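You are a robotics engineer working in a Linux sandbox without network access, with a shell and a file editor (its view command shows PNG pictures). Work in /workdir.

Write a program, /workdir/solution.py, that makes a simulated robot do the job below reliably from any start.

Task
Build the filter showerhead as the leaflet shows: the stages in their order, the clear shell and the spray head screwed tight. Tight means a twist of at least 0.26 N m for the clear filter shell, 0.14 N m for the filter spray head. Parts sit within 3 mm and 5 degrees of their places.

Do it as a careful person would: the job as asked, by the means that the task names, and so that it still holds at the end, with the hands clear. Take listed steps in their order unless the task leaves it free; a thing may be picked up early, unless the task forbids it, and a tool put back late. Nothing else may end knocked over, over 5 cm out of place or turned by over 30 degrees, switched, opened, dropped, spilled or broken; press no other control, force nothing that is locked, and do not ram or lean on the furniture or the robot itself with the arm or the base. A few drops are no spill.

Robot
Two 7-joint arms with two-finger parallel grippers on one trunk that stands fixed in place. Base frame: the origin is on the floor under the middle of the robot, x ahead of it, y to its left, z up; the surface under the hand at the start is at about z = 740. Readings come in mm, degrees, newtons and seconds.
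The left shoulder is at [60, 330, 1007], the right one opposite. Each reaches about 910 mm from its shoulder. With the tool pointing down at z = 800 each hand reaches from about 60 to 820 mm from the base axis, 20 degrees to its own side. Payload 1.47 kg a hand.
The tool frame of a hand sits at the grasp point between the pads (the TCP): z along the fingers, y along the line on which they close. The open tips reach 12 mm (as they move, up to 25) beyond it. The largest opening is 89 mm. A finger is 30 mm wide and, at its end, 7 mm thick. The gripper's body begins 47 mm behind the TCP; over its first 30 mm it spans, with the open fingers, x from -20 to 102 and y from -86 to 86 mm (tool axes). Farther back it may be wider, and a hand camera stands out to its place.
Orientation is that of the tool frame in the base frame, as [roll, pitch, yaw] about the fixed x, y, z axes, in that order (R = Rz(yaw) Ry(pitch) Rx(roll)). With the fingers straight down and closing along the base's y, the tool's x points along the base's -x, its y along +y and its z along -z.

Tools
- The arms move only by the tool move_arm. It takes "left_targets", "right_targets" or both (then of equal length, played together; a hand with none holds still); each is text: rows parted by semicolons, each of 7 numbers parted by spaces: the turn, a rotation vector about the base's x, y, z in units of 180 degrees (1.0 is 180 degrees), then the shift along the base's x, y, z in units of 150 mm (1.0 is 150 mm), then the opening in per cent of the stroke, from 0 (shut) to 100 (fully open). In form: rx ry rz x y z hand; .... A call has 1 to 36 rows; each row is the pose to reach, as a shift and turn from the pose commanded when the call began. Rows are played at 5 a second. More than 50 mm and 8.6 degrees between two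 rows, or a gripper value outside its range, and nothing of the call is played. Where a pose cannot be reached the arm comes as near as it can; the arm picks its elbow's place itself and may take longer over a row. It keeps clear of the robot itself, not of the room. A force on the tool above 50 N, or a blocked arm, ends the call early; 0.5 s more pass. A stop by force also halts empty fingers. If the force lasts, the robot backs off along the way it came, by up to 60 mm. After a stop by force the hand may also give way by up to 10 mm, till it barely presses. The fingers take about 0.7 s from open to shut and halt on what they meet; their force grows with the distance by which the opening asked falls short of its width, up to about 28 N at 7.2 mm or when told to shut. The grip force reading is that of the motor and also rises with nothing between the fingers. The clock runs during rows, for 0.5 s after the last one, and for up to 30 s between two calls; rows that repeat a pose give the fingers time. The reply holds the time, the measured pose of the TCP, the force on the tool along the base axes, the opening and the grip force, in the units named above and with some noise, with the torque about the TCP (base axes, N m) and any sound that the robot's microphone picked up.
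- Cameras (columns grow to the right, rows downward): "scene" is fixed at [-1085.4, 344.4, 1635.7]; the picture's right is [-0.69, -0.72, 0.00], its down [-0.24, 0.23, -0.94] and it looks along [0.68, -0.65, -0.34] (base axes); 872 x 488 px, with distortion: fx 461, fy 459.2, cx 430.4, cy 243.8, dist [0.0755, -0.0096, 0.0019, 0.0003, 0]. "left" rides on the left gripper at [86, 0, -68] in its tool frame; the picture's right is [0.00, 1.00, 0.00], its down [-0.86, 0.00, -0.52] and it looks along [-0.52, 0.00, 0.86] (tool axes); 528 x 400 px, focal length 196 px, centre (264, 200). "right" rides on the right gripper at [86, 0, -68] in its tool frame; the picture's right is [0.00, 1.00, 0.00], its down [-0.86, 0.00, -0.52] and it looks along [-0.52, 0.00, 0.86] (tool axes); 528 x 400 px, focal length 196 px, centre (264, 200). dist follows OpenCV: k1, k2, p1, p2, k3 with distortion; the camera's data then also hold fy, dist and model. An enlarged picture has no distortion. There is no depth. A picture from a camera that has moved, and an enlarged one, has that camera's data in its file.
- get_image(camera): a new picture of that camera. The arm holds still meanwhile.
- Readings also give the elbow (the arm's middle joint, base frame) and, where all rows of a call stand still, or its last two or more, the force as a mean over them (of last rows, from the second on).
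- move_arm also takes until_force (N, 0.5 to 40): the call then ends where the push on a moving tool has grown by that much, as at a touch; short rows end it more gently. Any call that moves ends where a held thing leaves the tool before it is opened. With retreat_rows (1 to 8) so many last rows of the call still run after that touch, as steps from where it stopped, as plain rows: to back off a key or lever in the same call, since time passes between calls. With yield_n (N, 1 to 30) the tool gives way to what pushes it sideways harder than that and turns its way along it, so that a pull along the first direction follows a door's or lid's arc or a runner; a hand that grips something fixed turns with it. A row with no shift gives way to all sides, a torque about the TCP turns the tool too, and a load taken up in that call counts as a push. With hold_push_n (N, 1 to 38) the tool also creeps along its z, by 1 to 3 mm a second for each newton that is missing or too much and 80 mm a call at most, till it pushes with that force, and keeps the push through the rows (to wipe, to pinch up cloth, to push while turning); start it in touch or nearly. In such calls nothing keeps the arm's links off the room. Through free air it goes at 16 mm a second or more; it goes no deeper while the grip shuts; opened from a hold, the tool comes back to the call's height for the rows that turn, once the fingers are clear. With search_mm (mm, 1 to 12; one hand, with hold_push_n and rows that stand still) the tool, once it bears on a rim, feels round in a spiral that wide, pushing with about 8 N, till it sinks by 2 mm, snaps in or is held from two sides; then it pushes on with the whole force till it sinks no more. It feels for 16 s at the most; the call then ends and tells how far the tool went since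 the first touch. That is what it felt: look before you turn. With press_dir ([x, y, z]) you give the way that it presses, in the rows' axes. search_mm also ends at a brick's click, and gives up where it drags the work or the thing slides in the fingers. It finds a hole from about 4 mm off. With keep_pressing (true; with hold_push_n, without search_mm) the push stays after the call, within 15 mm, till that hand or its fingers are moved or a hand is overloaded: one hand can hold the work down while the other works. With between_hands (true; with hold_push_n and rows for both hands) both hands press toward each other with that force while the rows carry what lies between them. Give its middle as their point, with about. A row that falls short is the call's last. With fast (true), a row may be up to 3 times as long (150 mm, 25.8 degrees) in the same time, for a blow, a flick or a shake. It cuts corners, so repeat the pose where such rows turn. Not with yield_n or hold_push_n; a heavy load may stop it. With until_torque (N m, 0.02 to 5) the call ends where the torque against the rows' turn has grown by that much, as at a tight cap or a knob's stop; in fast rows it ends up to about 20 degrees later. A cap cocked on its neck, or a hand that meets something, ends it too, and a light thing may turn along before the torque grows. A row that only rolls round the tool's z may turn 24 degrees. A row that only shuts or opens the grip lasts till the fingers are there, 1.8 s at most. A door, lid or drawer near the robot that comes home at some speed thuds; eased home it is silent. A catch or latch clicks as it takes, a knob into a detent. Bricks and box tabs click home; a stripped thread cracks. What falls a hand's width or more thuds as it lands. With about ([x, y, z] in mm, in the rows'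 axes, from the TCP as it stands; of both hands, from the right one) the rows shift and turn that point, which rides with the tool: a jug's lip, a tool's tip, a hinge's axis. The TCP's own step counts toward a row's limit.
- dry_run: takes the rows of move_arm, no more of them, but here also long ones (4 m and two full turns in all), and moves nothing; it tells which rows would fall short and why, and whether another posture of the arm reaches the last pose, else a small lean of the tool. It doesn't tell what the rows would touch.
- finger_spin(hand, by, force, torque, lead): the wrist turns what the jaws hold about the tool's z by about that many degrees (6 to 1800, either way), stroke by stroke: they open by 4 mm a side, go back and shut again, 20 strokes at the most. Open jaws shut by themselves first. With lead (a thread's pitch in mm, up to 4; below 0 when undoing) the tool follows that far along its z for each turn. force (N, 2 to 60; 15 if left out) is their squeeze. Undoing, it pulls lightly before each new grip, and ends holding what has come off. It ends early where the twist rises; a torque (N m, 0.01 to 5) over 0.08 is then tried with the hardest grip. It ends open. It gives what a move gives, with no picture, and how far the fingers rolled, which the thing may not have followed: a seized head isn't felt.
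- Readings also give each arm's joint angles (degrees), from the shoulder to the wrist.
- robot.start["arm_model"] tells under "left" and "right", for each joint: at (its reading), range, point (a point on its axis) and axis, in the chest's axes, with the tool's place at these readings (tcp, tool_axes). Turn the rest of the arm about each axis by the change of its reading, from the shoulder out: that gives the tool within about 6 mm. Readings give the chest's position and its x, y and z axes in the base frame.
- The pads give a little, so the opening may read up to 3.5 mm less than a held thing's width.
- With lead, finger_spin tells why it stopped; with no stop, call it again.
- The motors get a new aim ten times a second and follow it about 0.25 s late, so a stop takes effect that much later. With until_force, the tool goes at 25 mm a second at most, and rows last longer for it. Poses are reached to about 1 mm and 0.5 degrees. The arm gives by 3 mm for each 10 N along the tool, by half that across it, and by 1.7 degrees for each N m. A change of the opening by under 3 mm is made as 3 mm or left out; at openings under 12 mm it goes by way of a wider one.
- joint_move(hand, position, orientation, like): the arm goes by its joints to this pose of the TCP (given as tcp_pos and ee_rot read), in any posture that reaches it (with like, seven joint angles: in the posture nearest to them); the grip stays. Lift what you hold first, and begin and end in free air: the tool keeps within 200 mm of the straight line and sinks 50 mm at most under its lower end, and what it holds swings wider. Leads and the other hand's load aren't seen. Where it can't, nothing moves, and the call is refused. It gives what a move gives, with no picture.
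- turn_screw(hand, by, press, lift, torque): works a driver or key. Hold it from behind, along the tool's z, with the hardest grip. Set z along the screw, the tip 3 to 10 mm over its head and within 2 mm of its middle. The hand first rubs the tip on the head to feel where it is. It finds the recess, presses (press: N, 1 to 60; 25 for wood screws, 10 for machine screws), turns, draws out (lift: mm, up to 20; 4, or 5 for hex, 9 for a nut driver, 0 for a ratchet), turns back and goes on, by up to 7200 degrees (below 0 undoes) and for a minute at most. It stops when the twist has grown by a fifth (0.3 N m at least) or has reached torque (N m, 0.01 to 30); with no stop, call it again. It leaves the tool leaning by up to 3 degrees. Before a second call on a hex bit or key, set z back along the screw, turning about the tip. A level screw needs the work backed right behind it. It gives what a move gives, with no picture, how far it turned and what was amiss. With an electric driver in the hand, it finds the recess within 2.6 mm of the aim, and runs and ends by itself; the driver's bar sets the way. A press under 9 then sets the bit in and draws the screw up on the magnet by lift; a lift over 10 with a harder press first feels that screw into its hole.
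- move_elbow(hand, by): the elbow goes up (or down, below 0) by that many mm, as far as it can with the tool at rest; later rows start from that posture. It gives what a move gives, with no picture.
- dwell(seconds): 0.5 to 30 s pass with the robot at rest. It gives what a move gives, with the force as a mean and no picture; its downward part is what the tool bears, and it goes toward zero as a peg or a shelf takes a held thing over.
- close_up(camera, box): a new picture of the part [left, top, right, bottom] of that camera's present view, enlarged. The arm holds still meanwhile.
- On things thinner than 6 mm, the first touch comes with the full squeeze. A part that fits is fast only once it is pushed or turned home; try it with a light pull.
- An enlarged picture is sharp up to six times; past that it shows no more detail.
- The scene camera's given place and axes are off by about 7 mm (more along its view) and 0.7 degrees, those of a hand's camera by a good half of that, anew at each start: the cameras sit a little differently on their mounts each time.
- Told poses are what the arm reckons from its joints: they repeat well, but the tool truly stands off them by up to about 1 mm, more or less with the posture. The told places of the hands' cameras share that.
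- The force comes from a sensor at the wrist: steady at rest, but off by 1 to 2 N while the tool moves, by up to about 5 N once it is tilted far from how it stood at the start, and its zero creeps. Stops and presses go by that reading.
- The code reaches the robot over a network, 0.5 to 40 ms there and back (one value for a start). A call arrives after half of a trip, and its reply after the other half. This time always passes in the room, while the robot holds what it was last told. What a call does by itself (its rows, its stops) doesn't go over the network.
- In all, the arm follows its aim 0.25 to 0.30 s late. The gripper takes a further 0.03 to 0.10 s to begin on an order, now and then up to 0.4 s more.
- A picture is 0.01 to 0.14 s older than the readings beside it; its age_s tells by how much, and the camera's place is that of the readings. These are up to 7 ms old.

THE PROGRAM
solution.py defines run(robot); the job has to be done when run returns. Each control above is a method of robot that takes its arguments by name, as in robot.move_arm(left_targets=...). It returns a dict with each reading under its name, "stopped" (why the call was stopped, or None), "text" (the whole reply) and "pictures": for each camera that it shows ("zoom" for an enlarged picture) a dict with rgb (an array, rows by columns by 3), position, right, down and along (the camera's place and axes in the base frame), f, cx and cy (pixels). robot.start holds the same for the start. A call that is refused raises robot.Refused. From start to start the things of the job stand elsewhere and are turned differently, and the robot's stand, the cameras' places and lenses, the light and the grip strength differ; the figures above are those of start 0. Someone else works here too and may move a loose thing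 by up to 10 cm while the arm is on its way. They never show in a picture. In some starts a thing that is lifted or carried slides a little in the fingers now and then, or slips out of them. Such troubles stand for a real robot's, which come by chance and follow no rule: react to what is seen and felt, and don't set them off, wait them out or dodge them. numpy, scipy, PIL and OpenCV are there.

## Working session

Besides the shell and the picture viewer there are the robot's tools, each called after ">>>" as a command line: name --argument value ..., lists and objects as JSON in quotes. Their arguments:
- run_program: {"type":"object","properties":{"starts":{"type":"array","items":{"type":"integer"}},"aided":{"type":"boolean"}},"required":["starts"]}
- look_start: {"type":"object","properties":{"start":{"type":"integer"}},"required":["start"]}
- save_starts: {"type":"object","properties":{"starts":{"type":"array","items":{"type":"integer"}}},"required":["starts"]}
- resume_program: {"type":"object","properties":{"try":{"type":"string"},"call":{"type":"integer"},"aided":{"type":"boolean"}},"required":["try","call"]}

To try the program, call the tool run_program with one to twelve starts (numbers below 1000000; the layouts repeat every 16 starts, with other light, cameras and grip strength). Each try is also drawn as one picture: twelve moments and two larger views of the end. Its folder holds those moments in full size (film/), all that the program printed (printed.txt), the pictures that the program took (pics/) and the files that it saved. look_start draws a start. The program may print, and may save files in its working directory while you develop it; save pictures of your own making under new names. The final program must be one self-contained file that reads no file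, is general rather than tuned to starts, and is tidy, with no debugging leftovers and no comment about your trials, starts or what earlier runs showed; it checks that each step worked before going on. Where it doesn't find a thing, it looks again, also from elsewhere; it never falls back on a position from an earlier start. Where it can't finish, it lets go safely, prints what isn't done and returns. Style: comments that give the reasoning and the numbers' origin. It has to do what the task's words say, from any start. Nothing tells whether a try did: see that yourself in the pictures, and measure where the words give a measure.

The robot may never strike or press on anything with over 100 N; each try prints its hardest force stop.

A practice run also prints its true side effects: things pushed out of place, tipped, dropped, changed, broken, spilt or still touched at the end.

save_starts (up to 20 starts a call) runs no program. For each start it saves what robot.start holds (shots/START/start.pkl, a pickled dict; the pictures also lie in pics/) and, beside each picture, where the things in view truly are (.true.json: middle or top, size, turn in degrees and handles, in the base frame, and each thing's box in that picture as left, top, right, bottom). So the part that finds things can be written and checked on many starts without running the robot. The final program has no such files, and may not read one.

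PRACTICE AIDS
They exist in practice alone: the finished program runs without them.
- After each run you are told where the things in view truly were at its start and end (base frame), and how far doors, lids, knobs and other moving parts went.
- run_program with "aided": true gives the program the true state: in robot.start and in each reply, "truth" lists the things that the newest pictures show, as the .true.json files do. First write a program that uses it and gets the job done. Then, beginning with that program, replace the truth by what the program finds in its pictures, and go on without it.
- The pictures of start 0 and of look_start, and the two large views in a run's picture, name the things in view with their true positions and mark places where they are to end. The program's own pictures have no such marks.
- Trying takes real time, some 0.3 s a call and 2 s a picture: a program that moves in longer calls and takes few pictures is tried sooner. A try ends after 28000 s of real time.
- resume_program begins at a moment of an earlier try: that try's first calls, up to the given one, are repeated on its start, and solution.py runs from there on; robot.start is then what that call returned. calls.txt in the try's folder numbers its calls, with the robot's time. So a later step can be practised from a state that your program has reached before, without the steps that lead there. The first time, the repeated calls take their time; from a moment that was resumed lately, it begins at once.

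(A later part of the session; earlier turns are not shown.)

```bash
cd /workdir/dev/src; cat 20_view.py
```

```text
# -------------------------------------------------------------------- shapes

class Shape:
    """A turned part. profile: (radius, height) corners, anticlockwise round its half section.
    creases: corners that show as a line even where they aren't on the silhouette.
    blind: corners (with the side that follows each) that don't show reliably.
    reversible: its outline is the same either way up."""

    def __init__(self, profile, creases=(), blind=(), reversible=False):
        self.profile, self.creases, self.blind, self.reversible = np.array(profile, float), creases, blind, reversible
        self.radius, self.height = self.profile.max(0)
        section = np.zeros((1300, 320), np.uint8)  # 0.1 mm cells, from 2 mm under the foot
        cv2.fillPoly(section, [np.round(self.profile * 10 + [0, 20]).astype(np.int32)], 1)
        self.section = cv2.erode(section, np.ones((3, 3)))
        self.clouds = {}

    def cloud(self, pose, step=3.0):
        """Points on the surface, at most step apart."""
        if step not in self.clouds:
            rings = np.concatenate([np.linspace(a, b, int(norm(b - a) / step) + 1, endpoint=False)
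                                    for a, b in zip(self.profile, np.roll(self.profile, -1, 0))])
            self.clouds[step] = np.concatenate([
                level(np.linspace(0, 360, int(2 * np.pi * r / step) + 1, endpoint=False)) * r + UP * z
                for r, z in rings if r > 0])
        return Frame(pose.foot, basis(pose.axis)).world(self.clouds[step])

    def hides(self, pose, points, eye):
        """Which of the points lie behind this part's material, seen from eye."""
        rays, size = unit(eye - points), np.hypot(self.radius, self.height / 2)
        entry = np.maximum(((pose.at(self.height / 2) - points) * rays).sum(1) - size, 0)
        steps = entry[:, None] + np.r_[np.arange(0.5, 10, 0.5), np.arange(10, 2 * size, 2.5)]
        q = points[:, None] + rays[:, None] * steps[..., None] - pose.foot
        z = q @ pose.axis
        r = np.sqrt(np.maximum((q * q).sum(-1) - z * z, 0))
        return self.section[np.clip(z * 10 + 20.5, 0, 1299).astype(int),
                            np.minimum(r * 10 + 0.5, 319).astype(int)].any(1)

    def outline(self, pose, eye, step=1.2):
        """Points and tangents of the edges seen from eye."""
        eye_z = (eye - pose.foot) @ pose.axis
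        toward = eye - pose.at(eye_z)
        sides = np.roll(self.profile, -1, 0) - self.profile
        normals = unit(sides[:, ::-1] * [1, -1])
        # A side faces the eye at the azimuth t where a cos t + b > 0.
        a = normals[:, 0] * norm(toward)
        b = normals[:, 1] * (eye_z - self.profile[:, 1]) - normals[:, 0] * self.profile[:, 0]
        rows = []  # radius, height, azimuth, then the tangent: outward, around, along
        for i, (r, z) in enumerate(self.profile):
            if i in self.blind:
                continue
            t = np.linspace(0, 2 * np.pi, int(2 * np.pi * r / step), endpoint=False)
            before, after = (a[j] * np.cos(t) + b[j] > 0 for j in (i - 1, i))
            convex = sides[i - 1, 0] * sides[i, 1] > sides[i - 1, 1] * sides[i, 0]
            shows = ((before != after) & convex) | (before & after & (i in self.creases))
            rows += [(r, z, azimuth, 0, 1, 0) for azimuth in t[shows]]
            if abs(b[i]) < abs(a[i]):
                count = int(norm(sides[i]) / step)
                rows += [(*(self.profile[i] + sides[i] * (k + 0.5) / count), way * np.arccos(-b[i] / a[i]),
                          sides[i, 0], 0, sides[i, 1]) for way in (1, -1) for k in range(count)]
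        r, z, t, outward, around, along = np.array(rows).T[..., None]
        radial = np.cos(t) * unit(toward) + np.sin(t) * np.cross(pose.axis, unit(toward))
        points = pose.foot + radial * r + pose.axis * z
        tangents = unit(radial * outward + np.cross(pose.axis, radial) * around + pose.axis * along)
        seen = ~self.hides(pose, points, eye)
        return points[seen], tangents[seen]


class Stack:
    """Parts on one axis, to be fitted as one shape. It stands on the base's foot."""

    def __init__(self, parts):
        self.parts = parts
        self.radius = max(part.shape.radius for part in parts)
        self.height = max(part.seat + part.shape.height for part in parts)

    def outline(self, pose, eye, step):
        """As a Shape's, less what the parts hide of each other."""
        placed = [(part.shape, Pose(pose.at(part.seat), pose.axis)) for part in self.parts]
        points, tangents = joined(shape.outline(at, eye, step) for shape, at in placed)
        seen = ~np.any([shape.hides(at, points, eye) for shape, at in placed], 0)
        return points[seen], tangents[seen]


# The kit's dimensions, measured on the parts in calibrated close-ups.
BASE = Shape([(0, 0), (13, 0), (13, 16), (26, 16), (29, 19.5), (29, 30), (24.9, 30), (24.9, 43.2), (24, 44),
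              (6, 44), (6, 119), (4, 122), (0, 122)], creases=(11,), blind=(1, 2))
SEAL = Shape([(25.8, 0), (28, 0), (28.9, 1), (29, 3), (28.3, 4), (25.3, 4.2)], creases=(5,), reversible=True)
SCREEN = Shape([(7.4, 0), (21.8, 0), (22.35, 0.5), (22.35, 3.4), (21.8, 4), (7.4, 4), (6.4, 2)],
               creases=(5,), blind=(0, 6), reversible=True)
STAGE = Shape([(7.8, 0), (21.7, 0), (22.5, 1), (22.5, 13), (21.7, 14), (7.8, 14), (6.4, 12.2), (6.4, 1.8)],
              creases=(5, 6), reversible=True)
SHELL = Shape([(0, 0), (26, 0), (29.5, 0), (29.5, 16), (27, 20), (27, 88), (23.5, 94.5), (10.4, 97), (10.4, 111),
               (0, 111)])
RESTRICTOR = Shape([(0, 0), (6, 0), (6.75, 1), (6.8, 17), (6, 18), (0, 18)], reversible=True)
HEAD = Shape([(0, 0), (15, 0), (15, 23), (10, 27), (10, 30), (14, 39), (29, 52.7), (29, 62.8), (27.5, 65), (26, 65),
              (0, 65)], creases=(9,))

# What has a colour of its own on the parts whose chrome mirrors the board.
BASE_BOSS = Shape([(0, 38), (24.9, 38), (24.9, 44), (0, 44)])
HEAD_FACE = Shape([(0, 64), (26, 64), (26, 65), (0, 65)])

SOCKET_FLATS = 27.6  # across the flats of the hexagonal socket in the board's block


# ------------------------------------------------------------------ pictures

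SURE = 0.5  # the quality from which a fit counts: true fits reach 0.7 to 0.9, false ones about 0.3


def disc(radius):
    return cv2.getStructuringElement(cv2.MORPH_ELLIPSE, (2 * int(radius) + 1,) * 2)


def tint(colours):
    """Logarithms of red over green, of blue over green and of the brightness. Light and camera
    only add to these, so they drop out of the difference between two things in one picture."""
    logs = np.log(colours + 8)
    return np.stack([logs[..., 0] - logs[..., 1], logs[..., 2] - logs[..., 1], logs.mean(-1)], -1)


# The first two numbers of tint(), less those of the brown board, as measured on the parts.
HUES = {"brown": (0, 0), "grey": (-0.18, 0.17), "red": (0.45, 0), "orange": (0.25, -0.76), "blue": (-0.52, 0.42),
        "green": (-0.65, -0.3)}


class View:
    """A picture of a hand's camera, with the camera's place corrected by the calibration."""

    def __init__(self, picture, arm):
        self.rgb = picture["rgb"].astype(np.float32)
        self.focal, self.middle = picture["f"], np.array([picture["cx"], picture["cy"]])
        self.told = Frame(picture["position"] - arm.offset,
                          np.array([picture["right"], picture["down"], picture["along"]]).T)
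        self.hand, self.opening, self.brown = arm.hand, arm.opening, arm.brown
        self.things = []
        self.remount(arm.mount_error)

    def among(self, things):
        """This view, with the parts (and their poses) that may hide others in it."""
        other = copy.copy(self)
        other.things = things
        return other

    def remount(self, error):
        """error: the camera's shift and turn on its mount, in its own axes."""
        self.eye, self.axes = self.told.world(error[:3]), self.told.axes @ turn(error[3:])

    def project(self, points):
        q = (points - self.eye) @ self.axes
        return self.middle + self.focal * q[..., :2] / np.maximum(q[..., 2:], 1)

    def grain(self, point):
        """The millimetres that one pixel covers at the point."""
        return (point - self.eye) @ self.axes[:, 2] / self.focal

    def pixels(self, places, reach=0):
        """Interpolated colours at an array of (column, row); given a reach, the lightest within so many pixels."""
        q = (places - 0.5).astype(np.float32).reshape(-1, places.shape[-2], 2)
        rgb = cv2.dilate(self.rgb, disc(reach)) if reach else self.rgb
        return cv2.remap(rgb, q, None, cv2.INTER_LINEAR, borderMode=cv2.BORDER_REPLICATE).reshape(*places.shape[:-1], 3)

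    def colours(self, points, reach=0):
        return self.pixels(self.project(points), reach)

    def hues(self):
        """The nearest of the HUES for each pixel, and its brightness over the board's."""
        tints = tint(cv2.GaussianBlur(self.rgb, (0, 0), 0.7)) - self.brown
        return np.array([*HUES])[norm(tints[..., None, :2] - [*HUES.values()]).argmin(-1)], tints[..., 2]

    def likeness(self, part):
        """1 in the pixels that have the part's colour, else 0."""
        hues, brightness = self.hues()
        return np.float32((hues == part.hue) & (part.brightness[0] < brightness) & (brightness < part.brightness[1]))

    def on_level(self, place, height):
        """The point at this height that shows at a place in the picture."""
        ray = self.axes @ np.r_[(place - self.middle) / self.focal, 1]
        return self.eye + ray * (height - self.eye[2]) / min(ray[2], -0.05)

    def covers(self, points):
        places = self.project(points)
        return ((places > 4) & (places < np.array(self.rgb.shape[1::-1]) - 4)).all(-1)

    def unhidden(self, points):
        """Which points aren't behind one of the things."""
        seen = np.ones(points.shape[:-1], bool)
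        for part, pose in self.things:
            if norm(np.cross(pose.at(part.shape.height / 2) - self.eye, unit(points - self.eye))).min() < 70:
                seen &= ~part.shape.hides(pose, points, self.eye)
        return seen

    def shows(self, points):
        """Which points are inside the picture, and neither behind the camera's own hand nor behind a thing."""
        return self.covers(points) & ~behind_hand(self.hand, self.opening, self.eye, points) & self.unhidden(points)

    def silhouette(self, shape, pose):
        """1 in the pixels that the part would fill, 0 in the others."""
        points = shape.cloud(pose, 1.5)
        columns, rows = self.project(points[self.covers(points) & self.unhidden(points)]).astype(int).T
        mask = np.zeros(self.rgb.shape[:2], np.uint8)
        mask[rows, columns] = 1
        return cv2.morphologyEx(mask, cv2.MORPH_CLOSE, disc(1 + 1.5 / self.grain(pose.foot)))

    def outline(self, shape, pose, step):
        """Points and tangents of those of the part's edges that the picture should show."""
        points, tangents = shape.outline(pose, self.eye, step)
        seen = self.shows(points)
        return points[seen], tangents[seen]

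    def clearness(self, shape, pose, shifts, blur):
        """How clearly the part's outline shows, give or take blur (mm), at each shift of the pose."""
        points, tangents = self.outline(shape, pose, max(shape.radius / 10, blur))
        if len(points) <= 10:
            return np.full(len(shifts), -1.0)
        across, places = unit(np.cross(tangents, points - self.eye)), points + shifts[:, None]
        # Speckles differ in all directions, an edge only across itself.
        return (self.contrast(places, across * blur) - 0.5 * self.contrast(places, tangents * blur)).mean(1)

    def contrast(self, points, across):
        """0 to 1: how clearly the colour changes between points - across and points + across.
        Dividing by the root of the brightness evens out the sensor's grain."""
        a, b = self.colours(points + across), self.colours(points - across)
        step = norm(a - b) / np.sqrt((a + b).mean(-1) / 2 + 10)
        return step / (step + 1.5)

    def edges(self, points, tangents, reach):
        """Seeks the edge within reach (mm) of each point of an outline. Returns the directions
        across the outline, how far along them the edge lies, and a weight for its clearness."""
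        across = unit(np.cross(tangents, points - self.eye))
        places = self.project(points)
        along = unit(self.project(points + tangents * 0.01) - places)
        normal = along[:, ::-1] * [-1, 1]
        scale = ((self.project(points + across * 0.01) - places) * normal).sum(1) * 100
        width = int(np.ceil(reach * np.median(abs(scale)))) + 3
        k = np.arange(-width, width + 1)
        line = places[:, None] + normal[:, None] * k[:, None]
        colours = sum(self.pixels(line + along[:, None] * j) for j in range(-2, 3)) / 5
        slope = norm(gaussian_filter1d(colours, 1.0, axis=1, order=1))
        clear = slope / np.sqrt(gaussian_filter1d(colours.mean(2), 3, axis=1) + 10)
        peak = np.pad((slope[:, 1:-1] >= slope[:, :-2]) & (slope[:, 1:-1] > slope[:, 2:]), ((0, 0), (1, 1)))
        merit = peak * clear / (clear + 0.5) * np.exp(-(k / scale[:, None] / reach) ** 2)
        i, j = np.arange(len(points)), np.clip(merit.argmax(1), 1, 2 * width - 1)
        a, b, c = slope[i, j - 1], slope[i, j], slope[i, j + 1]
        found = merit.max(1) > 0
        offsets = found * (k[j] + 0.5 * (a - c) / np.minimum(a - 2 * b + c, -1e-6)) / scale
        return across, offsets, found * clear[i, j] ** 2 / (clear[i, j] ** 2 + 0.25 ** 2)


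def clearest(poses):
    return max(poses, key=lambda pose: pose.quality)


def ranked(poses, shifts, merits):
    found = [Pose(pose.foot + shifts[merit.argmax()], pose.axis, merit.max()) for pose, merit in zip(poses, merits)]
    return sorted(found, key=lambda pose: -pose.quality)


def search(shape, view, poses, shifts, blur=0.8):
    """Each pose at that of the shifts where its outline shows most clearly, the clearest first."""
    return ranked(poses, shifts, [view.clearness(shape, pose, shifts, blur) for pose in poses])


def triangulate(shape, views, poses, span, blur):
    """As search, for shifts up to span in all three directions and for several pictures together."""
    shifts, merits = cube(span, blur), 0
    for view in views:  # only the part of a shift that lies across the line of sight shows
        across = basis(unit(poses[0].at(shape.height / 2) - view.eye))[:, :2]
        cells, index = np.unique(np.round(shifts @ across / blur), axis=0, return_inverse=True)
        merits = merits + np.array([view.clearness(shape, pose, cells @ across.T * blur, blur)[index.ravel()] for pose in poses])
    return ranked(poses, shifts, merits)


def fit(shape, views, pose, slack, tilt):
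    """Moves the pose till the part's outline lies on the pictures' edges. slack (mm along the base's axes)
    and tilt (degrees) say how far off the given pose may be.
    The result's quality is the share of the outline that lies on an edge."""
    start, middle, grain = pose, shape.height / 2, max(view.grain(pose.foot) for view in views)
    stiffness = 1 / np.r_[slack, [tilt] * 3]
    for reach in np.maximum([2.0, 1.4, 1.0, 0.7, 0.5, 0.5], 2.5 * grain):
        outlines = [view.outline(shape, pose, min(1.2, shape.radius / 12)) for view in views]
        if min(len(points) for points, _ in outlines) < 20:
            return Pose(pose.foot, pose.axis)
        points, across, offsets, weights = joined((outline[0], *view.edges(*outline, reach))
                                                  for view, outline in zip(views, outlines))
        slopes = np.c_[across, np.radians(np.cross(points - pose.at(middle), across))]
        moved = np.r_[pose.at(middle) - start.at(middle), swing(start.axis, pose.axis)]
        change = np.zeros(6)
        for _ in range(5):  # Cauchy weights: edges of shadows and neighbours lose their pull
            w = weights / (1 + ((offsets - slopes @ change) / (reach / 4)) ** 2) / 0.6 ** 2
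            change = np.linalg.solve(slopes.T * w @ slopes + np.diag(stiffness ** 2),
                                     slopes.T * w @ offsets - stiffness ** 2 * moved)
        axis = turn(change[3:]) @ pose.axis
        on_edge = abs(offsets - slopes @ change) < max(0.25, 0.8 * grain)
        pose = Pose(pose.at(middle) + change[:3] - axis * middle, axis, (weights * on_edge).mean())
    return pose


def find_freely(shape, views, point, span):
    """The pose of a part that may lean any way, with its middle within span (mm) of the point.
    It takes pictures from several sides. The search goes from coarse to fine."""
    middle, blur, steepest = shape.height / 2, np.clip(shape.radius / 6, 2.5, 5), 90 if shape.reversible else 180
    step = np.degrees(2.5 * blur / max(middle, shape.radius))  # one of the tried outlines then lies within about blur
    axes = [axis for tilt in np.linspace(0, steepest, int(steepest / step) + 2) for axis in attitudes(tilt, step)]
    poses = triangulate(shape, views, [Pose(point - axis * middle, axis) for axis in axes], span, blur)
    fits = []
    for pose in poses[:6]:
        for share in (0.5, 0.25):
            near = [pose.turned(by, pose.at(middle)) for by in grid(step * share, step * share, *basis(pose.axis).T[:2])]
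            pose = triangulate(shape, views, near, 3.01 * blur * share, blur * share)[0]
        fits.append(fit(shape, views, pose, (3, 3, 3), 4))
    log('   free', *fits)  #DEV
    return clearest(fits)


def find_frame(views, outline, guess, span, swivel, steps):
    """Where a big thing stands, within span (mm) and swivel (degrees) of the guess; None if it doesn't show.
    outline: points of its edge in its own frame, the directions to the edge's lighter side, the colour channel
    in which that side is lighter, and the share of it that has to show. steps: those of the search, coarse to fine."""
    points, normals, channel, share = outline
    for step in steps:
        shifts, best = grid(span, step), None
        turns = int(np.ceil(np.radians(swivel) * norm(points).max() / step))
        for yaw in np.linspace(-swivel, swivel, 2 * turns + 1):
            frame, rise, seen = guess.turned(UP * yaw, guess.origin), [], []
            for view in views:
                light, dark = (frame.world(points + normals * by) + shifts[:, None] for by in (2, -max(step, 2)))
                reach = 0.7 * step / view.grain(guess.origin)  # a thin light line mustn't fall between two steps
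                seen.append(view.covers(light))
                rise.append(np.log((view.colours(light, reach) + 8) / (view.colours(dark) + 8))[..., channel])
            rise, seen = np.hstack(rise), np.hstack(seen)
            merit = (np.tanh(2 * rise) * seen).sum(1)
            i = merit.argmax()
            if best is None or merit[i] > best[0]:
                best = merit[i], frame.shifted(shifts[i]), rise[i][seen[i]]
        guess, span, swivel = best[1], 1.6 * step, 2 * swivel / turns
    log('   frame', guess.origin, round(bearing(guess.axes[:, 0]), 2), len(best[2]), (best[2] > 0.15).mean().round(2))  #DEV
    return guess if (best[2] > 0.15).sum() > share * max(len(best[2]), len(points)) else None


def rectangle(middle, u, v, half_u, half_v):
    """Points along a rectangle's sides, short of the corners, and their outward normals."""
    t = np.linspace(-0.9, 0.9, 16)[:, None]
    sides = [(way * a * half_a + t * b * half_b, way * a + 0 * t) for way in (1, -1)
             for a, b, half_a, half_b in ((u, v, half_u, half_v), (v, u, half_v, half_u))]
    points, normals = joined(sides)
    return middle + points, normals


def hexagon(yaw, flats, count=10):
    """Points along a level hexagon's sides (a corner lies at yaw), and their outward normals."""
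    normals = np.repeat(level(yaw + 30 + 60 * np.arange(6)), count, 0)
    along = np.tile(np.linspace(-0.23, 0.23, count) * flats, 6)[:, None]
    return normals * flats / 2 + np.cross(UP, normals) * along, normals


def find_socket(view, guess, yaw, span):
    """The middle of the empty socket's rim, sought within span of guess; None where it doesn't show.
    Its size in the picture tells how far away it is."""
    points, normals = hexagon(yaw, SOCKET_FLATS, 6)
    places = guess + grid(span, 0.6)
    outside, inside = (np.log(view.colours(places[:, None] + points + normals * way).mean(2) + 10)
                       for way in (0.9, -0.9))
    middle, flats = places[np.clip(outside - inside, -0.2, 0.2).mean(1).argmax()], SOCKET_FLATS
    for reach in np.maximum([1.2, 0.8, 0.5], 2 * view.grain(middle)):
        points, normals = hexagon(yaw, flats)
        across, offsets, weights = view.edges(middle + points, np.cross(UP, normals), reach)
        slopes = np.c_[across[:, :2], np.radians(np.cross(points, across)[:, 2]), (across * normals).sum(1) / 2]
        change = np.zeros(4)
        for _ in range(5):
            w = weights / (1 + ((offsets - slopes @ change) / (reach / 5)) ** 2)
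            change = np.linalg.solve(slopes.T * w @ slopes + 1e-3 * np.eye(4), slopes.T * w @ offsets)
        middle, yaw, flats = middle + [*change[:2], 0], yaw + change[2], flats + change[3]
    on_edge = (abs(offsets - slopes @ change) < reach / 3) & (weights > 0.3) & view.shows(middle + points)
    return view.eye + (middle - view.eye) * SOCKET_FLATS / flats if on_edge.mean() > 0.7 else None


def trace_seal(seal, sights, seat):
    """The pose of the seal round the base. sights: views, each with how far off it shows the base.
    Each tells how high the red band runs on the side that faces it; it takes two for a full quality."""
    heights, rows = np.arange(-5, 24, 0.25), [np.zeros(4)]
    for view, drift in sights:
        red = view.likeness(seal)
        for spoke in level(bearing(view.eye - seat.foot) + np.arange(-50, 51, 10)) * 27.1:
            points = seat.at(heights[:, None] + 2) + spoke + drift
            band = view.shows(points).all() and red[tuple(view.project(points).astype(int).T[::-1])]
            if np.sum(band) > 8:
                rows.append([*spoke[:2], 1, heights @ band / band.sum()])
    *slope, height = np.linalg.lstsq(np.array(rows)[:, :3], np.array(rows)[:, 3], rcond=None)[0]
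    drift = sum(drift for _, drift in sights) / max(len(sights), 1)
    return Pose(seat.at(height) + drift * np.array([1, 1, 0]), UP - [*slope, 0], (len(rows) - 3) / 20)


def wrong_way_round(view, restrictor):
    """Whether the picture belies this pose of the restrictor. Its outline is the same either way round,
    but only its top has holes; they are half as bright as the green between them."""
    end = restrictor if (view.eye - restrictor.foot) @ restrictor.axis > 0 else restrictor.reversed(RESTRICTOR.height)
    face, points = Frame(end.at(RESTRICTOR.height), basis(end.axis)), grid(4, 0.2)
    darkest, usual = np.percentile(view.colours(face.world(points[norm(points) < 4]))[:, 1], [8, 50])
    return angle(view.eye - face.origin, end.axis) < 72 and (darkest < 0.78 * usual) != (end is restrictor)


def find_flat(view, base):
    """The direction that a flat of the base's hexagonal foot faces. The flange hides the foot,
    but the six rows of holes in the tube stand over its flats."""
    directions = level(90 + np.arange(-48, 48, 0.5)) @ basis(base.axis, view.eye - base.foot).T
    points = base.at(np.arange(50, 108, 0.25)[:, None])[:, None] + directions * 6
    brightness = tint(view.colours(points))[view.covers(points).all(1), :, 2]
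    holes = np.maximum(gaussian_filter1d(brightness, 10, axis=0) - brightness, 0).mean(0)
    return directions[30:-30][gaussian_filter1d(holes, 14)[30:-30].argmax()]
```

```bash
cd /workdir/dev/src; cat 10_head.py 30_arm.py 90_dev.py; cat ../k.sh ../l.sh ../x7.py ../resume.py
```

```text
import collections
import copy
import functools
import itertools

import cv2
import numpy as np
from scipy.ndimage import gaussian_filter1d
from scipy.optimize import least_squares
from scipy.spatial.transform import Rotation

AHEAD, LEFT, UP = np.eye(3)


class Failure(Exception):
    """A step can't be completed."""


# ------------------------------------------------------------------ geometry

def norm(v):
    return np.linalg.norm(v, axis=-1)


def unit(v):
    return v / np.maximum(norm(v), 1e-12)[..., None]


def level(degrees):
    """The level unit vector at this angle from the base's x."""
    t = np.radians(degrees)
    return np.stack([np.cos(t), np.sin(t), 0 * t], -1)


def bearing(v):
    return np.degrees(np.arctan2(v[1], v[0]))


def wrap(angle, period=360.0):
    return (angle + period / 2) % period - period / 2


def turn(vector):
    """The matrix of a rotation vector in degrees."""
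    return Rotation.from_rotvec(vector, degrees=True).as_matrix()


def turn_of(matrix):
    return Rotation.from_matrix(matrix).as_rotvec(degrees=True)


def angle(a, b):
    return np.degrees(np.arctan2(norm(np.cross(a, b)), a @ b))


def slant(hand):
    """How far the fingers are from pointing straight down."""
    return angle(hand.axes[:, 2], -UP)


def swing(a, b):
    """The smallest rotation, as a vector, that takes direction a to a nearby direction b."""
    return unit(np.cross(a, b)) * angle(a, b)


def basis(axis, across=None):
    """Axes with z along axis and y toward across; if that is left out, y is level."""
    if across is None:
        across = LEFT if abs(axis[2]) > 0.995 else np.cross(UP, axis)
    x = unit(np.cross(across, axis))
    return np.array([x, np.cross(axis, x), axis]).T


def tool(heading, lean=0.0):
    """The tool's axes with the fingers down and the camera looking along heading.
    A positive lean swings the fingers forward, which lowers the camera."""
    return turn(UP * heading) @ turn([0, -lean, 0]) @ np.diag([-1.0, 1.0, -1.0])


def attitudes(tilt, step):
    """The axes that have this tilt from upright, at most step degrees apart."""
    count = int(np.ceil(360 * np.sin(np.radians(tilt)) / step - 0.01)) or 1
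    return [turn(level(way) * tilt) @ UP for way in np.arange(count) * 360 / count]


def grid(span, step, u=AHEAD, v=LEFT):
    """Shifts up to span along the directions u and v."""
    k = np.arange(-int(span / step), int(span / step) + 1) * step
    return (k[:, None, None] * u + k[None, :, None] * v).reshape(-1, 3)


def cube(span, step):
    """Shifts up to span in all three directions."""
    return np.concatenate([grid(span, step) + lift for lift in np.unique(grid(span, step, UP, 0 * UP), axis=0)])


def joined(rows):
    """Joins the arrays that stand in the same column of these rows."""
    return [np.concatenate(column) for column in zip(*rows)]


class Pose:
    """Where a round part is: the middle of its lower end, and its axis."""

    def __init__(self, foot, axis=UP, quality=0.0):
        self.foot, self.axis, self.quality = np.array(foot, float), unit(np.array(axis, float)), quality

    def at(self, height):
        return self.foot + self.axis * height

    def shifted(self, by):
        return Pose(self.foot + by, self.axis, self.quality)

    def turned(self, rotation, about):
        return Pose(about + turn(rotation) @ (self.foot - about), turn(rotation) @ self.axis, self.quality)

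    def reversed(self, height):
        """End for end, for a part of this height."""
        return Pose(self.at(height), -self.axis, self.quality)

    def __repr__(self):  #DEV
        return f"{np.round(self.foot, 1)} ax{np.round(self.axis, 3)} q{self.quality:.2f}"  #DEV


class Frame:
    """A place and axes: those of a hand's tool, of the board or of the leaflet."""

    def __init__(self, origin, axes):
        self.origin, self.axes = np.array(origin, float), axes

    def shifted(self, by):
        return Frame(self.origin + by, self.axes)

    def turned(self, rotation, about):
        return Frame(about + turn(rotation) @ (self.origin - about), turn(rotation) @ self.axes)

    def world(self, thing):
        """Points or a pose, from this frame to the base frame."""
        if isinstance(thing, Pose):
            return Pose(self.world(thing.foot), self.axes @ thing.axis, thing.quality)
        return self.origin + thing @ self.axes.T

    def local(self, thing):
        """Points or a pose, from the base frame to this one."""
        return Frame(-self.origin @ self.axes, self.axes.T).world(thing)


# ----------------------------------------------------------------- the robot

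STROKE = 88.8
# A hand's camera in its tool frame; the axes are right, down and along.
CAMERA = Frame([86.5, 0.5, -67.0], np.array([[0, 1, 0], [-0.8565, 0, -0.5162], [-0.5162, 0, 0.8565]]).T)
FRONT_BOXES = 7  # so many of hand_boxes lie in front of the camera
SHOULDER, REST = (60, 330), (330, 430)  # of the left arm; a resting hand stands in front of its shoulder


def tip(opening):
    """How far the fingertips reach beyond the TCP: they swing on links of 55 mm,
    from 12 mm when open to 25 mm at most."""
    return np.sqrt(55 ** 2 - (opening / 2 - 8.9) ** 2) - 30


def hand_boxes(opening):
    """The hand as boxes (lowest and highest corner) in the tool frame."""
    y, z = opening / 2, tip(opening)
    finger = [((-16, y, z - 42), (16, y + 7, z)),  # pad
              ((-8, y + 7, z - 42), (8, y + 13, z - 8)),  # its backing
              ((-15, y + 2, z - 66), (15, y + 24, z - 42))]  # knuckle
    finger += [((a[0], -b[1], a[2]), (b[0], -a[1], b[2])) for a, b in finger]
    return np.array(finger + [((-21, -54, -80), (21, 54, -47)),  # palm
                              ((-8, -y - 44, -95), (8, y + 44, -47)),  # outer links
                              ((-61, -59, -150), (41, 59, -76)),  # body
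                              ((67, -25, -108), (108, 25, -56)),  # camera
                              ((30, -12, -138), (93, 12, -88)),  # its strut
                              ((-55, -55, -210), (55, 55, -150)),  # flange
                              ((-75, -75, -340), (75, 75, -210))], float)  # wrist


@functools.lru_cache(maxsize=None)
def hand_cloud(opening):
    """Points on the hand's surface in the tool frame: 3 mm apart on the fingers, 7 mm elsewhere."""
    faces = []
    for low, high in hand_boxes(opening):
        ticks = [np.linspace(a, b, int((b - a) / (3 if high[2] > 0 else 7)) + 2) for a, b in zip(low, high)]
        points = np.stack(np.meshgrid(*ticks), -1).reshape(-1, 3)
        faces.append(points[((points == low) | (points == high)).any(1)])
    return np.concatenate(faces)


def behind_hand(hand, opening, eye, points):
    """Which points the hand hides from its own camera at eye."""
    eye, rays = hand.local(eye), (points - eye) @ hand.axes + 1e-9
    hidden = np.zeros(points.shape[:-1], bool)
    for box in hand_boxes(opening)[:FRONT_BOXES]:
        low, high = (box[0] - eye) / rays, (box[1] - eye) / rays
        enter, leave = np.minimum(low, high).max(-1), np.maximum(low, high).min(-1)
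        hidden |= (enter < leave) & (enter < 1) & (leave > 0)
    return hidden


def viewpoint(point, axes, distance, right=0.0, down=0.0):
    """The hand with these axes whose camera sees the point at this distance,
    so many degrees right of and under the picture's middle."""
    ray = unit(np.r_[np.tan(np.radians([right, down])), 1])
    return Frame(point - axes @ CAMERA.world(ray * distance), axes)


class Arm:
    """One arm with its gripper and camera."""

    def __init__(self, robot, side):
        self.robot, self.side, self.sign = robot, side, 1 if side == "left" else -1
        self.model = {name: np.array(value) for name, value in robot.start["arm_model"][side].items()}
        self.chest = np.array(robot.start["chest position"])
        self.lens = robot.start["pictures"][side]
        self.mount_error = np.zeros(6)
        self.offset = np.zeros(3)  # of this arm's told places from the frame that both arms share
        self.gap = STROKE  # the opening asked for
        self.part = self.hold = None  # what the hand holds, and its pose in the tool frame
        self.brown = None  # the board's tint in this arm's camera
        self.missed = []  # poses that it didn't reach in the present step
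        self.read(robot.start)

    def read(self, reply):
        position, self.force, self.torque, self.joints = (
            np.array(reply[f"{self.side}_{name}"], float) for name in ("tcp_pos", "wrist_force", "wrist_torque", "joint angles"))
        self.opening = float(reply[self.side + "_opening"])
        self.hand = Frame(position - self.offset,
                          Rotation.from_euler("xyz", reply[self.side + "_ee_rot"], degrees=True).as_matrix())
        self.stopped = reply.get("stopped")
        trace(self, reply)  #DEV

    # -- kinematics

    def forward(self, joints):
        """The hand at these joint angles, and each joint's point and axis."""
        rotation, shift, points, axes = np.eye(3), self.chest, [], []
        turns = turn(self.model["axis"] * (joints - self.model["at"])[:, None])
        for point, axis, own in zip(self.model["point"], self.model["axis"], turns):
            points.append(rotation @ point + shift)
            axes.append(rotation @ axis)
            rotation, shift = rotation @ own, points[-1] - rotation @ own @ point
        hand = Frame(rotation @ self.model["tcp"] + shift, rotation @ self.model["tool_axes"].T)
        return hand, np.array(points), np.array(axes)

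    def winding(self, hand):
        """The hand's heading, counted toward the arm's own side from -30 to 330 degrees:
        that is the last joint's range, so a hand must never turn through -30."""
        return (self.sign * (bearing(hand.axes[:, 1]) - 90) + 30) % 360 - 30

    def posture(self, hand):
        """Joint angles with the elbow up that put the hand there; None where it is out of reach."""
        azimuth = -self.sign * bearing(hand.world(-UP * 250) - self.chest - self.model["point"][0])
        joints = np.array([azimuth, 0, 0, 115, 0, 65, azimuth - 180 + self.winding(hand)])
        freedom = np.array([1, 1, 0.3, 1, 1, 1, 1])
        for _ in range(20):
            now, points, pivots = self.forward(joints)
            error = np.r_[(hand.origin - now.origin) / 5, turn_of(hand.axes @ now.axes.T)]  # 5 mm count as a degree
            if norm(error) < 0.2:
                return joints
            slopes = np.r_[np.radians(np.cross(pivots, now.origin - points)).T / 5, pivots.T] * freedom
            change = freedom * (slopes.T @ np.linalg.solve(slopes @ slopes.T + 0.002 * np.eye(6), error))
            joints = joints + change * min(1, 25 / abs(change).max())
        return None

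    def allows(self, hand):
        """Whether the pose is within the last joint's range, keeps the wrist away from
        the other, resting arm, and isn't like one that the arm has just failed to reach."""
        mirrored = hand.world(-UP * 210)[:2] * [1, -self.sign]
        return (-15 <= self.winding(hand) <= 305 and norm(mirrored - SHOULDER) > 270 and norm(mirrored - REST) > 220
                and all(norm(turn_of(hand.axes @ other.axes.T)) > 10 or norm(hand.origin - other.origin) > 200
                        for other in self.missed))

    def strain(self, *hands):
        """By how many degrees these poses bring the arm too near to a joint's end, a straight elbow
        or a straight wrist (where it flips over); infinite from 18 on."""
        worst = 0.0
        for hand in hands:
            joints = self.posture(hand) if self.allows(hand) else None
            if joints is None:
                return np.inf
            spare = np.minimum(joints - self.model["range"][:, 0], self.model["range"][:, 1] - joints)
            wrist = joints[5] * np.sin(np.radians(max(abs(joints[4]), 90)))  # its least bend as the hand comes upright
            worst = max(worst, *([28, 28, 28, 24, 28, 28, 33] - spare), 48 - joints[3], 30 - wrist)
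            if worst > 18:
                return np.inf
        return worst

    def way(self, start, goal, step=40.0):
        """Poses along the straight way, the hand turning the way that its wrist allows.
        A slanting hand comes upright for the turn, or the wrist might pass through straight."""
        twist = self.sign * (self.winding(goal) - self.winding(start))
        if min(slant(start), slant(goal)) > 20 and abs(twist) > 20:
            middle = Frame((start.origin + goal.origin) / 2, tool(self.sign * self.winding(start) + twist / 2))
            return self.way(start, middle, step) + self.way(middle, goal, step)
        tip_over, by = turn_of(turn(-UP * twist) @ goal.axes @ start.axes.T), goal.origin - start.origin
        count = int(np.ceil(max(norm(by) / step, norm(UP * twist + tip_over) / 7, 1)))
        return [Frame(start.origin + by * s, turn(UP * twist * s) @ turn(tip_over * s) @ start.axes)
                for s in np.arange(1, count + 1) / count]

    def cloud(self):
        """Points on the hand, at its present opening and the one asked for, and on what it holds."""
        other = self.part.shape.cloud(self.hold) if self.part else hand_cloud(round(self.gap))
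        return np.r_[hand_cloud(round(self.opening)), other]

    # -- motion

    def call(self, control, **arguments):
        try:
            self.read(control(**arguments))
        except self.robot.Refused as refusal:
            raise Failure(f"the robot refused a move ({refusal})") from refusal

    def play(self, rows, **options):
        """rows: (turn, shift) from the commanded pose. Tells whether the options ended the call."""
        opening = min(100, self.gap / STROKE * 100)
        text = "; ".join(" ".join(f"{v:.5f}" for v in (*np.divide(rotation, 180), *np.divide(shift, 150), opening))
                         for rotation, shift in rows)
        self.call(self.robot.move_arm, **{self.side + "_targets": text}, **options)
        if self.stopped and np.any(rows) and not options:
            raise Failure("the arm was stopped on its way: " + self.stopped)
        return bool(self.stopped)

    def shift(self, by, step=40.0, rest=0, **options):
        """A straight move from the commanded pose, step mm a row, then rest rows standing still."""
        count = int(np.clip(np.ceil(norm(by) / step), 1, 36 - rest))
        shares = [(k + 1) / count for k in range(count)] + [1] * rest
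        return self.play([(0 * UP, by * share) for share in shares], **options)

    def roll(self, by, step, lead=0.0, **options):
        """Turns an upright hand clockwise, step degrees a row, sinking by lead mm a turn."""
        turns = np.linspace(0, by, int(abs(by) / step) + 2)[1:]
        return self.play([(-UP * t, -UP * lead * t / 360) for t in turns], fast=True, **options)

    def follow(self, way):
        """Through free air along these poses. Tells whether the hand got to the last."""
        for first in range(0, len(way), 20):  # 20 rows stay under the half turn that a rotation vector can tell
            leg = way[first:first + 20]
            self.play([(turn_of(hand.axes @ self.hand.axes.T), hand.origin - self.hand.origin) for hand in leg + leg[-1:]])
            if norm(leg[-1].origin - self.hand.origin) > 6 or norm(turn_of(leg[-1].axes @ self.hand.axes.T)) > 1.5:
                return False
        return bool(way)

    def settle(self, goal, within=0.4):
        """Moves exactly. A joint sticks till it is about 0.1 degrees off its aim, which leaves the
        tool up to a millimetre off; so the aim is nudged about until the reading is right."""
        if norm(goal.origin - self.hand.origin) > 3 or norm(turn_of(goal.axes @ self.hand.axes.T)) > 3:
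            self.follow(self.way(self.hand, goal, 20))
        for attempt in range(6):
            off, twist = goal.origin - self.hand.origin, turn_of(goal.axes @ self.hand.axes.T)
            if max(norm(off), norm(twist)) > 8:
                raise Failure("the arm doesn't reach its aim")
            twist = twist * (norm(twist) > 0.4)
            if norm(off * [1, 1, 0.4]) < within + 0.04 * attempt and not twist.any():
                break
            nudge = off * (0.5 if norm(off) < 1.5 else 1)
            self.play([(twist, nudge + UP * lift) for lift in (3, 1.5, 0, 0)])

    def lower(self, height, force, step=5.0):
        """Straight down to this height of the TCP, or till something bears the hand; after a
        mere graze it goes on. Returns how far short it ended."""
        before = np.inf
        while height + 0.5 < self.hand.origin[2] < before - 1:
            before = self.hand.origin[2]
            if not self.shift(UP * (height - before), step, rest=1, until_force=force):
                break
        short = self.hand.origin[2] - height
        if short > 2 and not self.stopped:  # the arm has given way and still presses
            self.shift(UP * short, until_force=40)
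        return short

    def grip(self, gap):
        self.gap = gap
        self.shift(0 * UP, rest=1)

    def swing_to(self, goal):
        """Goes to a pose by the joints, into the elbow-up posture whatever the present one is."""
        self.call(self.robot.joint_move, hand=self.side, position=(goal.origin + self.offset).tolist(),
                  orientation=Rotation.from_matrix(goal.axes).as_euler("xyz", degrees=True).tolist(),
                  like=self.posture(goal).tolist())

    # -- the camera

    def look(self, point=None, radius=0.0):
        """A picture; given a point, an enlarged one of the ball with this radius round it."""
        if point is None:
            return View(self.robot.get_image(camera=self.side)["pictures"][self.side], self)
        q = CAMERA.local(self.hand.local(point)) - self.mount_error[:3]
        size = np.array(self.lens["rgb"].shape[1::-1])
        middle = np.array([self.lens["cx"], self.lens["cy"]]) + self.lens["f"] * q[:2] / q[2]
        share = np.clip(2 * radius * self.lens["f"] * norm(q) / q[2] ** 2 / size[1], 1 / 6, 1)
        corner = np.clip(middle - size * share / 2, 0, size * (1 - share))
        box = np.round(np.r_[corner, corner + size * share]).astype(int).tolist()
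        return View(self.robot.close_up(camera=self.side, box=box)["pictures"]["zoom"], self)

    def look_at(self, shape, pose, spare=14.0):
        return self.look(pose.at(shape.height / 2), max(shape.radius, shape.height / 2) + spare)




import pickle, sys, time, builtins, traceback
np.set_printoptions(suppress=True, precision=2, linewidth=250)
DEV = dict(n=0, truth={}, views=[], file=open('log.txt', 'w'), t=time.time(), keep=True)


def log(*a):
    builtins.print(f"#{DEV['n']}", *a, file=DEV['file'], flush=True)


def print(*a):
    log('PRINT', *a)
    if 'is in its place' not in a[0]: builtins.print(f"#{DEV['n']}", a[0].replace('Trouble with the ', '').replace('the arm was stopped on its way: stopped in ', '')[:90])


def trace(a, r):
    extra = [l for l in r['text'].split('\n') if not l.startswith(('left_', 'right_', 'chest', 'time_s', 'head pan', 'stops so far', 'truth')) and 'joints allow' not in l]
    f = sys._getframe(2); names = []
    while f and len(names) < 4 and f.f_code.co_name not in ('run', 'install'):
        if f.f_code.co_name not in ('play', 'call'): names.append(f.f_code.co_name)
        f = f.f_back
    log(f"      {'<'.join(names)} {a.side[0]} t{r['time_s']}/{time.time()-DEV['t']:.0f} p{np.round(a.hand.origin,1)} w{a.winding(a.hand):.0f} tilt{angle(a.hand.axes[:,2],-UP):.0f} F{a.force} T{a.torque} op{a.opening} g{r[a.side+'_gripper_force']} q{a.joints.round().astype(int)}", *[e[:200] for e in extra])


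def versus(part, pose):
    n = part.name.split(); n = n[0] if n[-1] == 'stage' else n[-1]
    c = pose.at(part.shape.height / 2)
    ts = [t for k, t in DEV['truth'].items() if k.startswith(n)]
    if not ts: return ''
    t = min(ts, key=lambda t: norm(c - t['centre']))
    return f"ERR{np.round(c - t['centre'], 1)} true tilt {t['tilt']} yaw {t['yaw']}" + ('' if t['n'] == DEV['n'] else f" (of #{t['n']})")


class Spy:
    def __init__(s, robot):
        s._r = robot; s.start = robot.start; s.Refused = robot.Refused; s._note(robot.start)
    def _note(s, r):
        for t in r.get('truth') or []:
            n = t['name'].split()
            n = n[0] if n[-1] == 'stage' else n[-1]
            if n == 'screen': n += str(sum(u['name'] == t['name'] for u in r['truth'][:r['truth'].index(t)]))
            DEV['truth'][n] = dict(t, n=DEV['n'])
    def __getattr__(s, k):
        def f(**kw):
            DEV['n'] += 1
            r = getattr(s._r, k)(**kw); s._note(r); return r
        return f


def _names(d): return {p.name: (q.foot, q.axis) for p, q in d.items()}
_vi = View.__init__
def _init(s, pic, arm):
    _vi(s, pic, arm); s.n = DEV['n']; job = DEV['job']; t = job.table
    f = sys._getframe(2)
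    while f.f_code.co_name.startswith(('look', '<')): f = f.f_back
    part = f.f_locals.get('part') or arm.part
    log('      picture', len(DEV['views']), f.f_code.co_name, arm.side)
    DEV['views'].append(dict(n=s.n, side=arm.side, hand=(s.hand.origin, s.hand.axes, s.opening), mount=arm.mount_error, offset=arm.offset, brown=arm.brown,
        why=f.f_code.co_name, part=part and part.name, hold=arm.part and (arm.hold.foot, arm.hold.axis), truths=dict(DEV['truth']),
        board=t and (t.board.origin, t.board.axes), leaflet=t and t.leaflet and (t.leaflet.origin, t.leaflet.axes), loose=t and _names(t.loose), built=t and len(t.built), fast=t and [p.name for p in t.fast]))
    if len(DEV['views']) == 1: DEV['views'][0].update(model=arm.robot.start['arm_model'], lens={a.side: {q: a.lens[q] for q in ('f', 'cx', 'cy')} for a in job.arms})
View.__init__ = _init
_ji = Job.__init__
def _jinit(s, robot): DEV['job'] = s; _ji(s, robot)
Job.__init__ = _jinit
_run = run
def run(robot):
    t = time.time()
    try: _run(Spy(robot))
    except SystemError: pass
    except Exception: log('CRASH', traceback.format_exc()); builtins.print('CRASH', traceback.format_exc()[-90:])
    finally:
        pickle.dump(DEV['views'], open('views.pkl', 'wb'))
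        builtins.print(DEV['n'], 'calls', len(DEV['views']), 'pictures', round(time.time() - t), 's, cpu', round(time.process_time()))
# k.sh run start from [to] : key lines
W=${W:-170} sh /workdir/dev/l.sh $@ | grep -E "${G:-ROUND|PLAN|PLACING|MOVE|INSPECT|THERE|HOLD|LOWERED|STACK|PRESS|SCREWED|PRINT|CRASH|CHAOS}" | sed 's/ | .*//; s/ yaw.*//'
# l.sh run start from [to] : short log lines
W=${W:-190} sh /workdir/dev/lq.sh $@ | sed 's/ q\[[^]]*\]//; s/ stopped in row [0-9]* ([a-z]* hand)://; s/shift<//; s/ tilt0//; s/ax\[-\?0\. -\?0\. 1\. \?\] //g'
_done = {}
def _mode(job):
    arm = job.arm; part = arm.part
    if part not in _done:
        rng = np.random.default_rng(int(abs(arm.mount_error).sum() * 1e6) + len(_done))
        p = {STAGE: .2, SEAL: .35, SCREEN: .35}.get(part.shape, .6)
        _done[part] = [rng.choice(['carry', 'over', 'over']) if rng.random() < p else None, rng]
    return _done[part]
def _drop(job, m):
    arm, rng = job.arm, m[1]; part = arm.part; log('CHAOS', part.name, m[0]); m[0] = None
    x, y, z = arm.hand.axes.T; s = rng.choice([-1, 1]); foot = arm.hand.world(arm.hold).foot
    goal = arm.hand.turned(y * s * rng.uniform(0, 20), foot).shifted(unit(x * [1, 1, 0] + 1e-6) * rng.choice([-1, 1]) * rng.uniform(0, 10))
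    arm.play([(turn_of(h.axes @ arm.hand.axes.T), h.origin - arm.hand.origin) for h in arm.way(arm.hand, goal, 5)], until_force=4)
    arm.grip(part.width + 10)
    raise Failure('chaos')
_ch = Job.check_hold
def _check(self):
    v = _ch(self); m = _mode(self)
    if m[0] == 'over':
        self.arm.shift(-UP * m[1].uniform(0, 10)); _drop(self, m)
    return v
Job.check_hold = _check
_ls = Job.locate_stack
def _locate(self, over):
    m = _mode(self)
    if m[0] == 'carry':
        way = self.route(self.arm, over)
        self.arm.follow(way[:max(1, int(len(way) * m[1].uniform(.1, .9)))]); _drop(self, m)
    _ls(self, over)
Job.locate_stack = _locate
def print(*a):
    log('PRINT', *a)
    if 'Stopped' in a[0] or 'built' in a[0]: builtins.print(a[0][:70])
"""resume.py run start call [extra.py] : dev build that goes on from the state at the last picture up to this call"""
import sys,pickle,base64,os,glob
run,start,call=map(int,sys.argv[1:4])
V=[v for v in pickle.load(open(f'/workdir/runs/{run:03d}_start{start}/views.pkl','rb')) if v['n']<=call]
v=V[-1]; s=pickle.load(open(f'/workdir/shots/{start if os.path.exists(f"/workdir/shots/{start}") else start%16}/start.pkl','rb'))
per={side:[w for w in V if w['side']==side][-1] for side in ('left','right')}
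st=dict(n=call,v={k:v[k] for k in ('board','leaflet','loose','built','side')},fast=v.get('fast',[]),per={k:{q:w[q] for q in ('mount','offset','brown')} for k,w in per.items()},model=V[0].get('model') or s['arm_model'],
  lens=V[0].get('lens') or {k:{q:s['pictures'][k][q] for q in ('f','cx','cy')} for k in per})
open('/workdir/dev/_res.py','w').write(f'''
import base64
RES = pickle.loads(base64.b64decode({base64.b64encode(pickle.dumps(st))!r}))
def _resumed(s, robot):
    robot.start = dict(robot.start, arm_model=RES['model'], pictures={{k: dict(l, rgb=np.zeros((400, 528, 3))) for k, l in RES['lens'].items()}})
    _jinit(s, robot); v = RES['v']; DEV['n'] = RES['n']
    s.parts = kit(['cotton', 'copper', 'carbon', 'mineral']); s.table = Table(Frame(*v['board'])); s.table.leaflet = Frame(*v['leaflet'])
    s.table.built = s.parts[:v['built']]; s.table.loose = {{p: Pose(*v['loose'][p.name]) for p in s.parts if p.name in v['loose']}}
    s.table.fast = [p for p in s.parts if p.name in RES['fast']]
    for a in s.arms:
        a.mount_error, a.offset, a.brown = (RES['per'][a.side][q] for q in ('mount', 'offset', 'brown')); a.read(robot.start); a.gap = a.opening
        if a.side == v['side']: s.arm = a
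Job.__init__ = _resumed
def _build(self):
    for part in self.parts[len(self.table.built):]:
        self.install(part); self.table.built.append(part); print(f"The {{part.name}} is in its place.")
        if part.name == globals().get('LAST'): raise SystemError('stop')
Job.build = _build
''')
os.system('sh /workdir/dev/build.sh _res.py '+' '.join(sys.argv[4:]))
```

```bash
cd /workdir; ls runs | tail -15; ls runs/066_start100 runs/066_start100/pics 2>/dev/null | head; for s in 100 101; do echo == $s; G='restrictor' sh dev/k.sh 66 $s 1 | tail -12; done
```

```text
063_start95
064_start92
065_start92
066_start100
066_start101
066_start102
066_start103
066_start105
066_start106
066_start107
066_start109
066_start96
066_start97
066_start98
066_start99
runs/066_start100:
calls.txt
film.png
log.txt
printed.txt
solution.py
views.pkl
== 100
#523 STACK restrictor [-0.98 1.01 9.11] [609.9 -61.5 894.7] q0.18 ERR[177.9 162.5 148.7] true tilt 90
#525 STACK restrictor [1.01 -0.83 0.69] [611.9 -63.3 886.3] q0.34 ERR[179.9 160.7 140.3] true tilt 90
#530 candidate restrictor [433.3 -223.7 747.6] q0.86 -> [432.8 -222.5 747.6] q0.29 ERR[0.8 1.5 1.6] true tilt 90
#531 candidate restrictor [432.9 -214.2 754.4] ax[0. -1. 0.] q0.92 -> [433.1 -214.6 753.6] ax[0.01 -1. 0.02] q0.95 ERR[1.2 0.4 -1.2] true tilt 90
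#532 candidate restrictor [433.3 -223.7 765.6] ax[0. -0. -1.] q0.87 -> [438.3 -226.1 765.6] ax[-0. -0. -1.] q0.25 ERR[6.3 -2.1 1.6] true tilt 90
#533 PLAN restrictor right 114 hold [-26. 0. 21.8] ax[1. 0. -0.09] q0.00 winding 269 gap 31.4
#536 INSPECT restrictor [433.1 -214.6 753.6] ax[0.01 -1. 0.02] q0.95 -> [433. -215. 754.7] ax[0. -1. -0.] q0.97 ERR[1.1 -0. -0.3] true tilt 90
#543 PLACING restrictor 78 winding 90 fall 0.0
#549 HOLD restrictor [612.1 -62.2 912.9] q0.95 -> [612.9 -62.4 912.6] ax[0.01 -0. 1. ] q0.86 ERR[1. 0.6 -0.4] true tilt 1
#555 LOWERED restrictor short 0.3 ERR[1.9 1. -0.1] true tilt 2
#563 STACK restrictor [0.02 -0.98 -0.47] [611.7 -63.1 885.2] q0.93 ERR[0.7 -0.1 -0.8] true tilt 0
#563 PRINT The restrictor is in its place.
== 101
#511 STACK restrictor [-0.04 -1. 6.95] [469.5 -91.6 892. ] q0.26 ERR[-38.5 185.4 146. ] true tilt 90
#513 STACK restrictor [0.01 1.01 1. ] [469.5 -89.6 886. ] q0.36 ERR[-38.5 187.4 140. ] true tilt 90
#518 candidate restrictor [507.6 -277.7 747. ] q0.85 -> [508.9 -278.4 747. ] q0.29 ERR[0.9 -1.4 1. ] true tilt 90
#519 candidate restrictor [504.9 -267.6 753.8] ax[0.34 -0.94 -0. ] q0.96 -> [505. -267.6 754.4] ax[0.31 -0.95 -0.06] q0.91 ERR[-0.2 0.9 -1.2] true tilt 90
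#520 candidate restrictor [507.6 -277.7 765. ] ax[0. -0. -1.] q0.84 -> [509. -278.5 765. ] ax[-0. 0. -1.] q0.27 ERR[1. -1.5 1. ] true tilt 90
#521 PLAN restrictor right 108 hold [26. 0. 21.] ax[-1. 0. -0.] q0.00 winding 72 gap 31.4
#523 INSPECT restrictor [505. -267.6 754.4] ax[0.31 -0.95 -0.06] q0.91 -> [505.5 -268.3 754.7] ax[0.31 -0.95 -0.03] q0.91 ERR[0.2 0.1 -0.6] true tilt 90
#529 PLACING restrictor 82 winding 90 fall 0.0
#533 HOLD restrictor [468.8 -91. 911.6] q0.85 -> [469.2 -90.9 911.3] q0.88 ERR[0.2 0.2 0.3] true tilt 2
#537 LOWERED restrictor short 1.4 ERR[-0.5 -0.4 0.6] true tilt 2
#541 STACK restrictor [-0.14 0.98 1.81] [469.2 -89.1 886.9] ax[-0.01 0. 1. ] q0.96 ERR[0.2 0.9 0.9] true tilt 0
#541 PRINT The restrictor is in its place.
```

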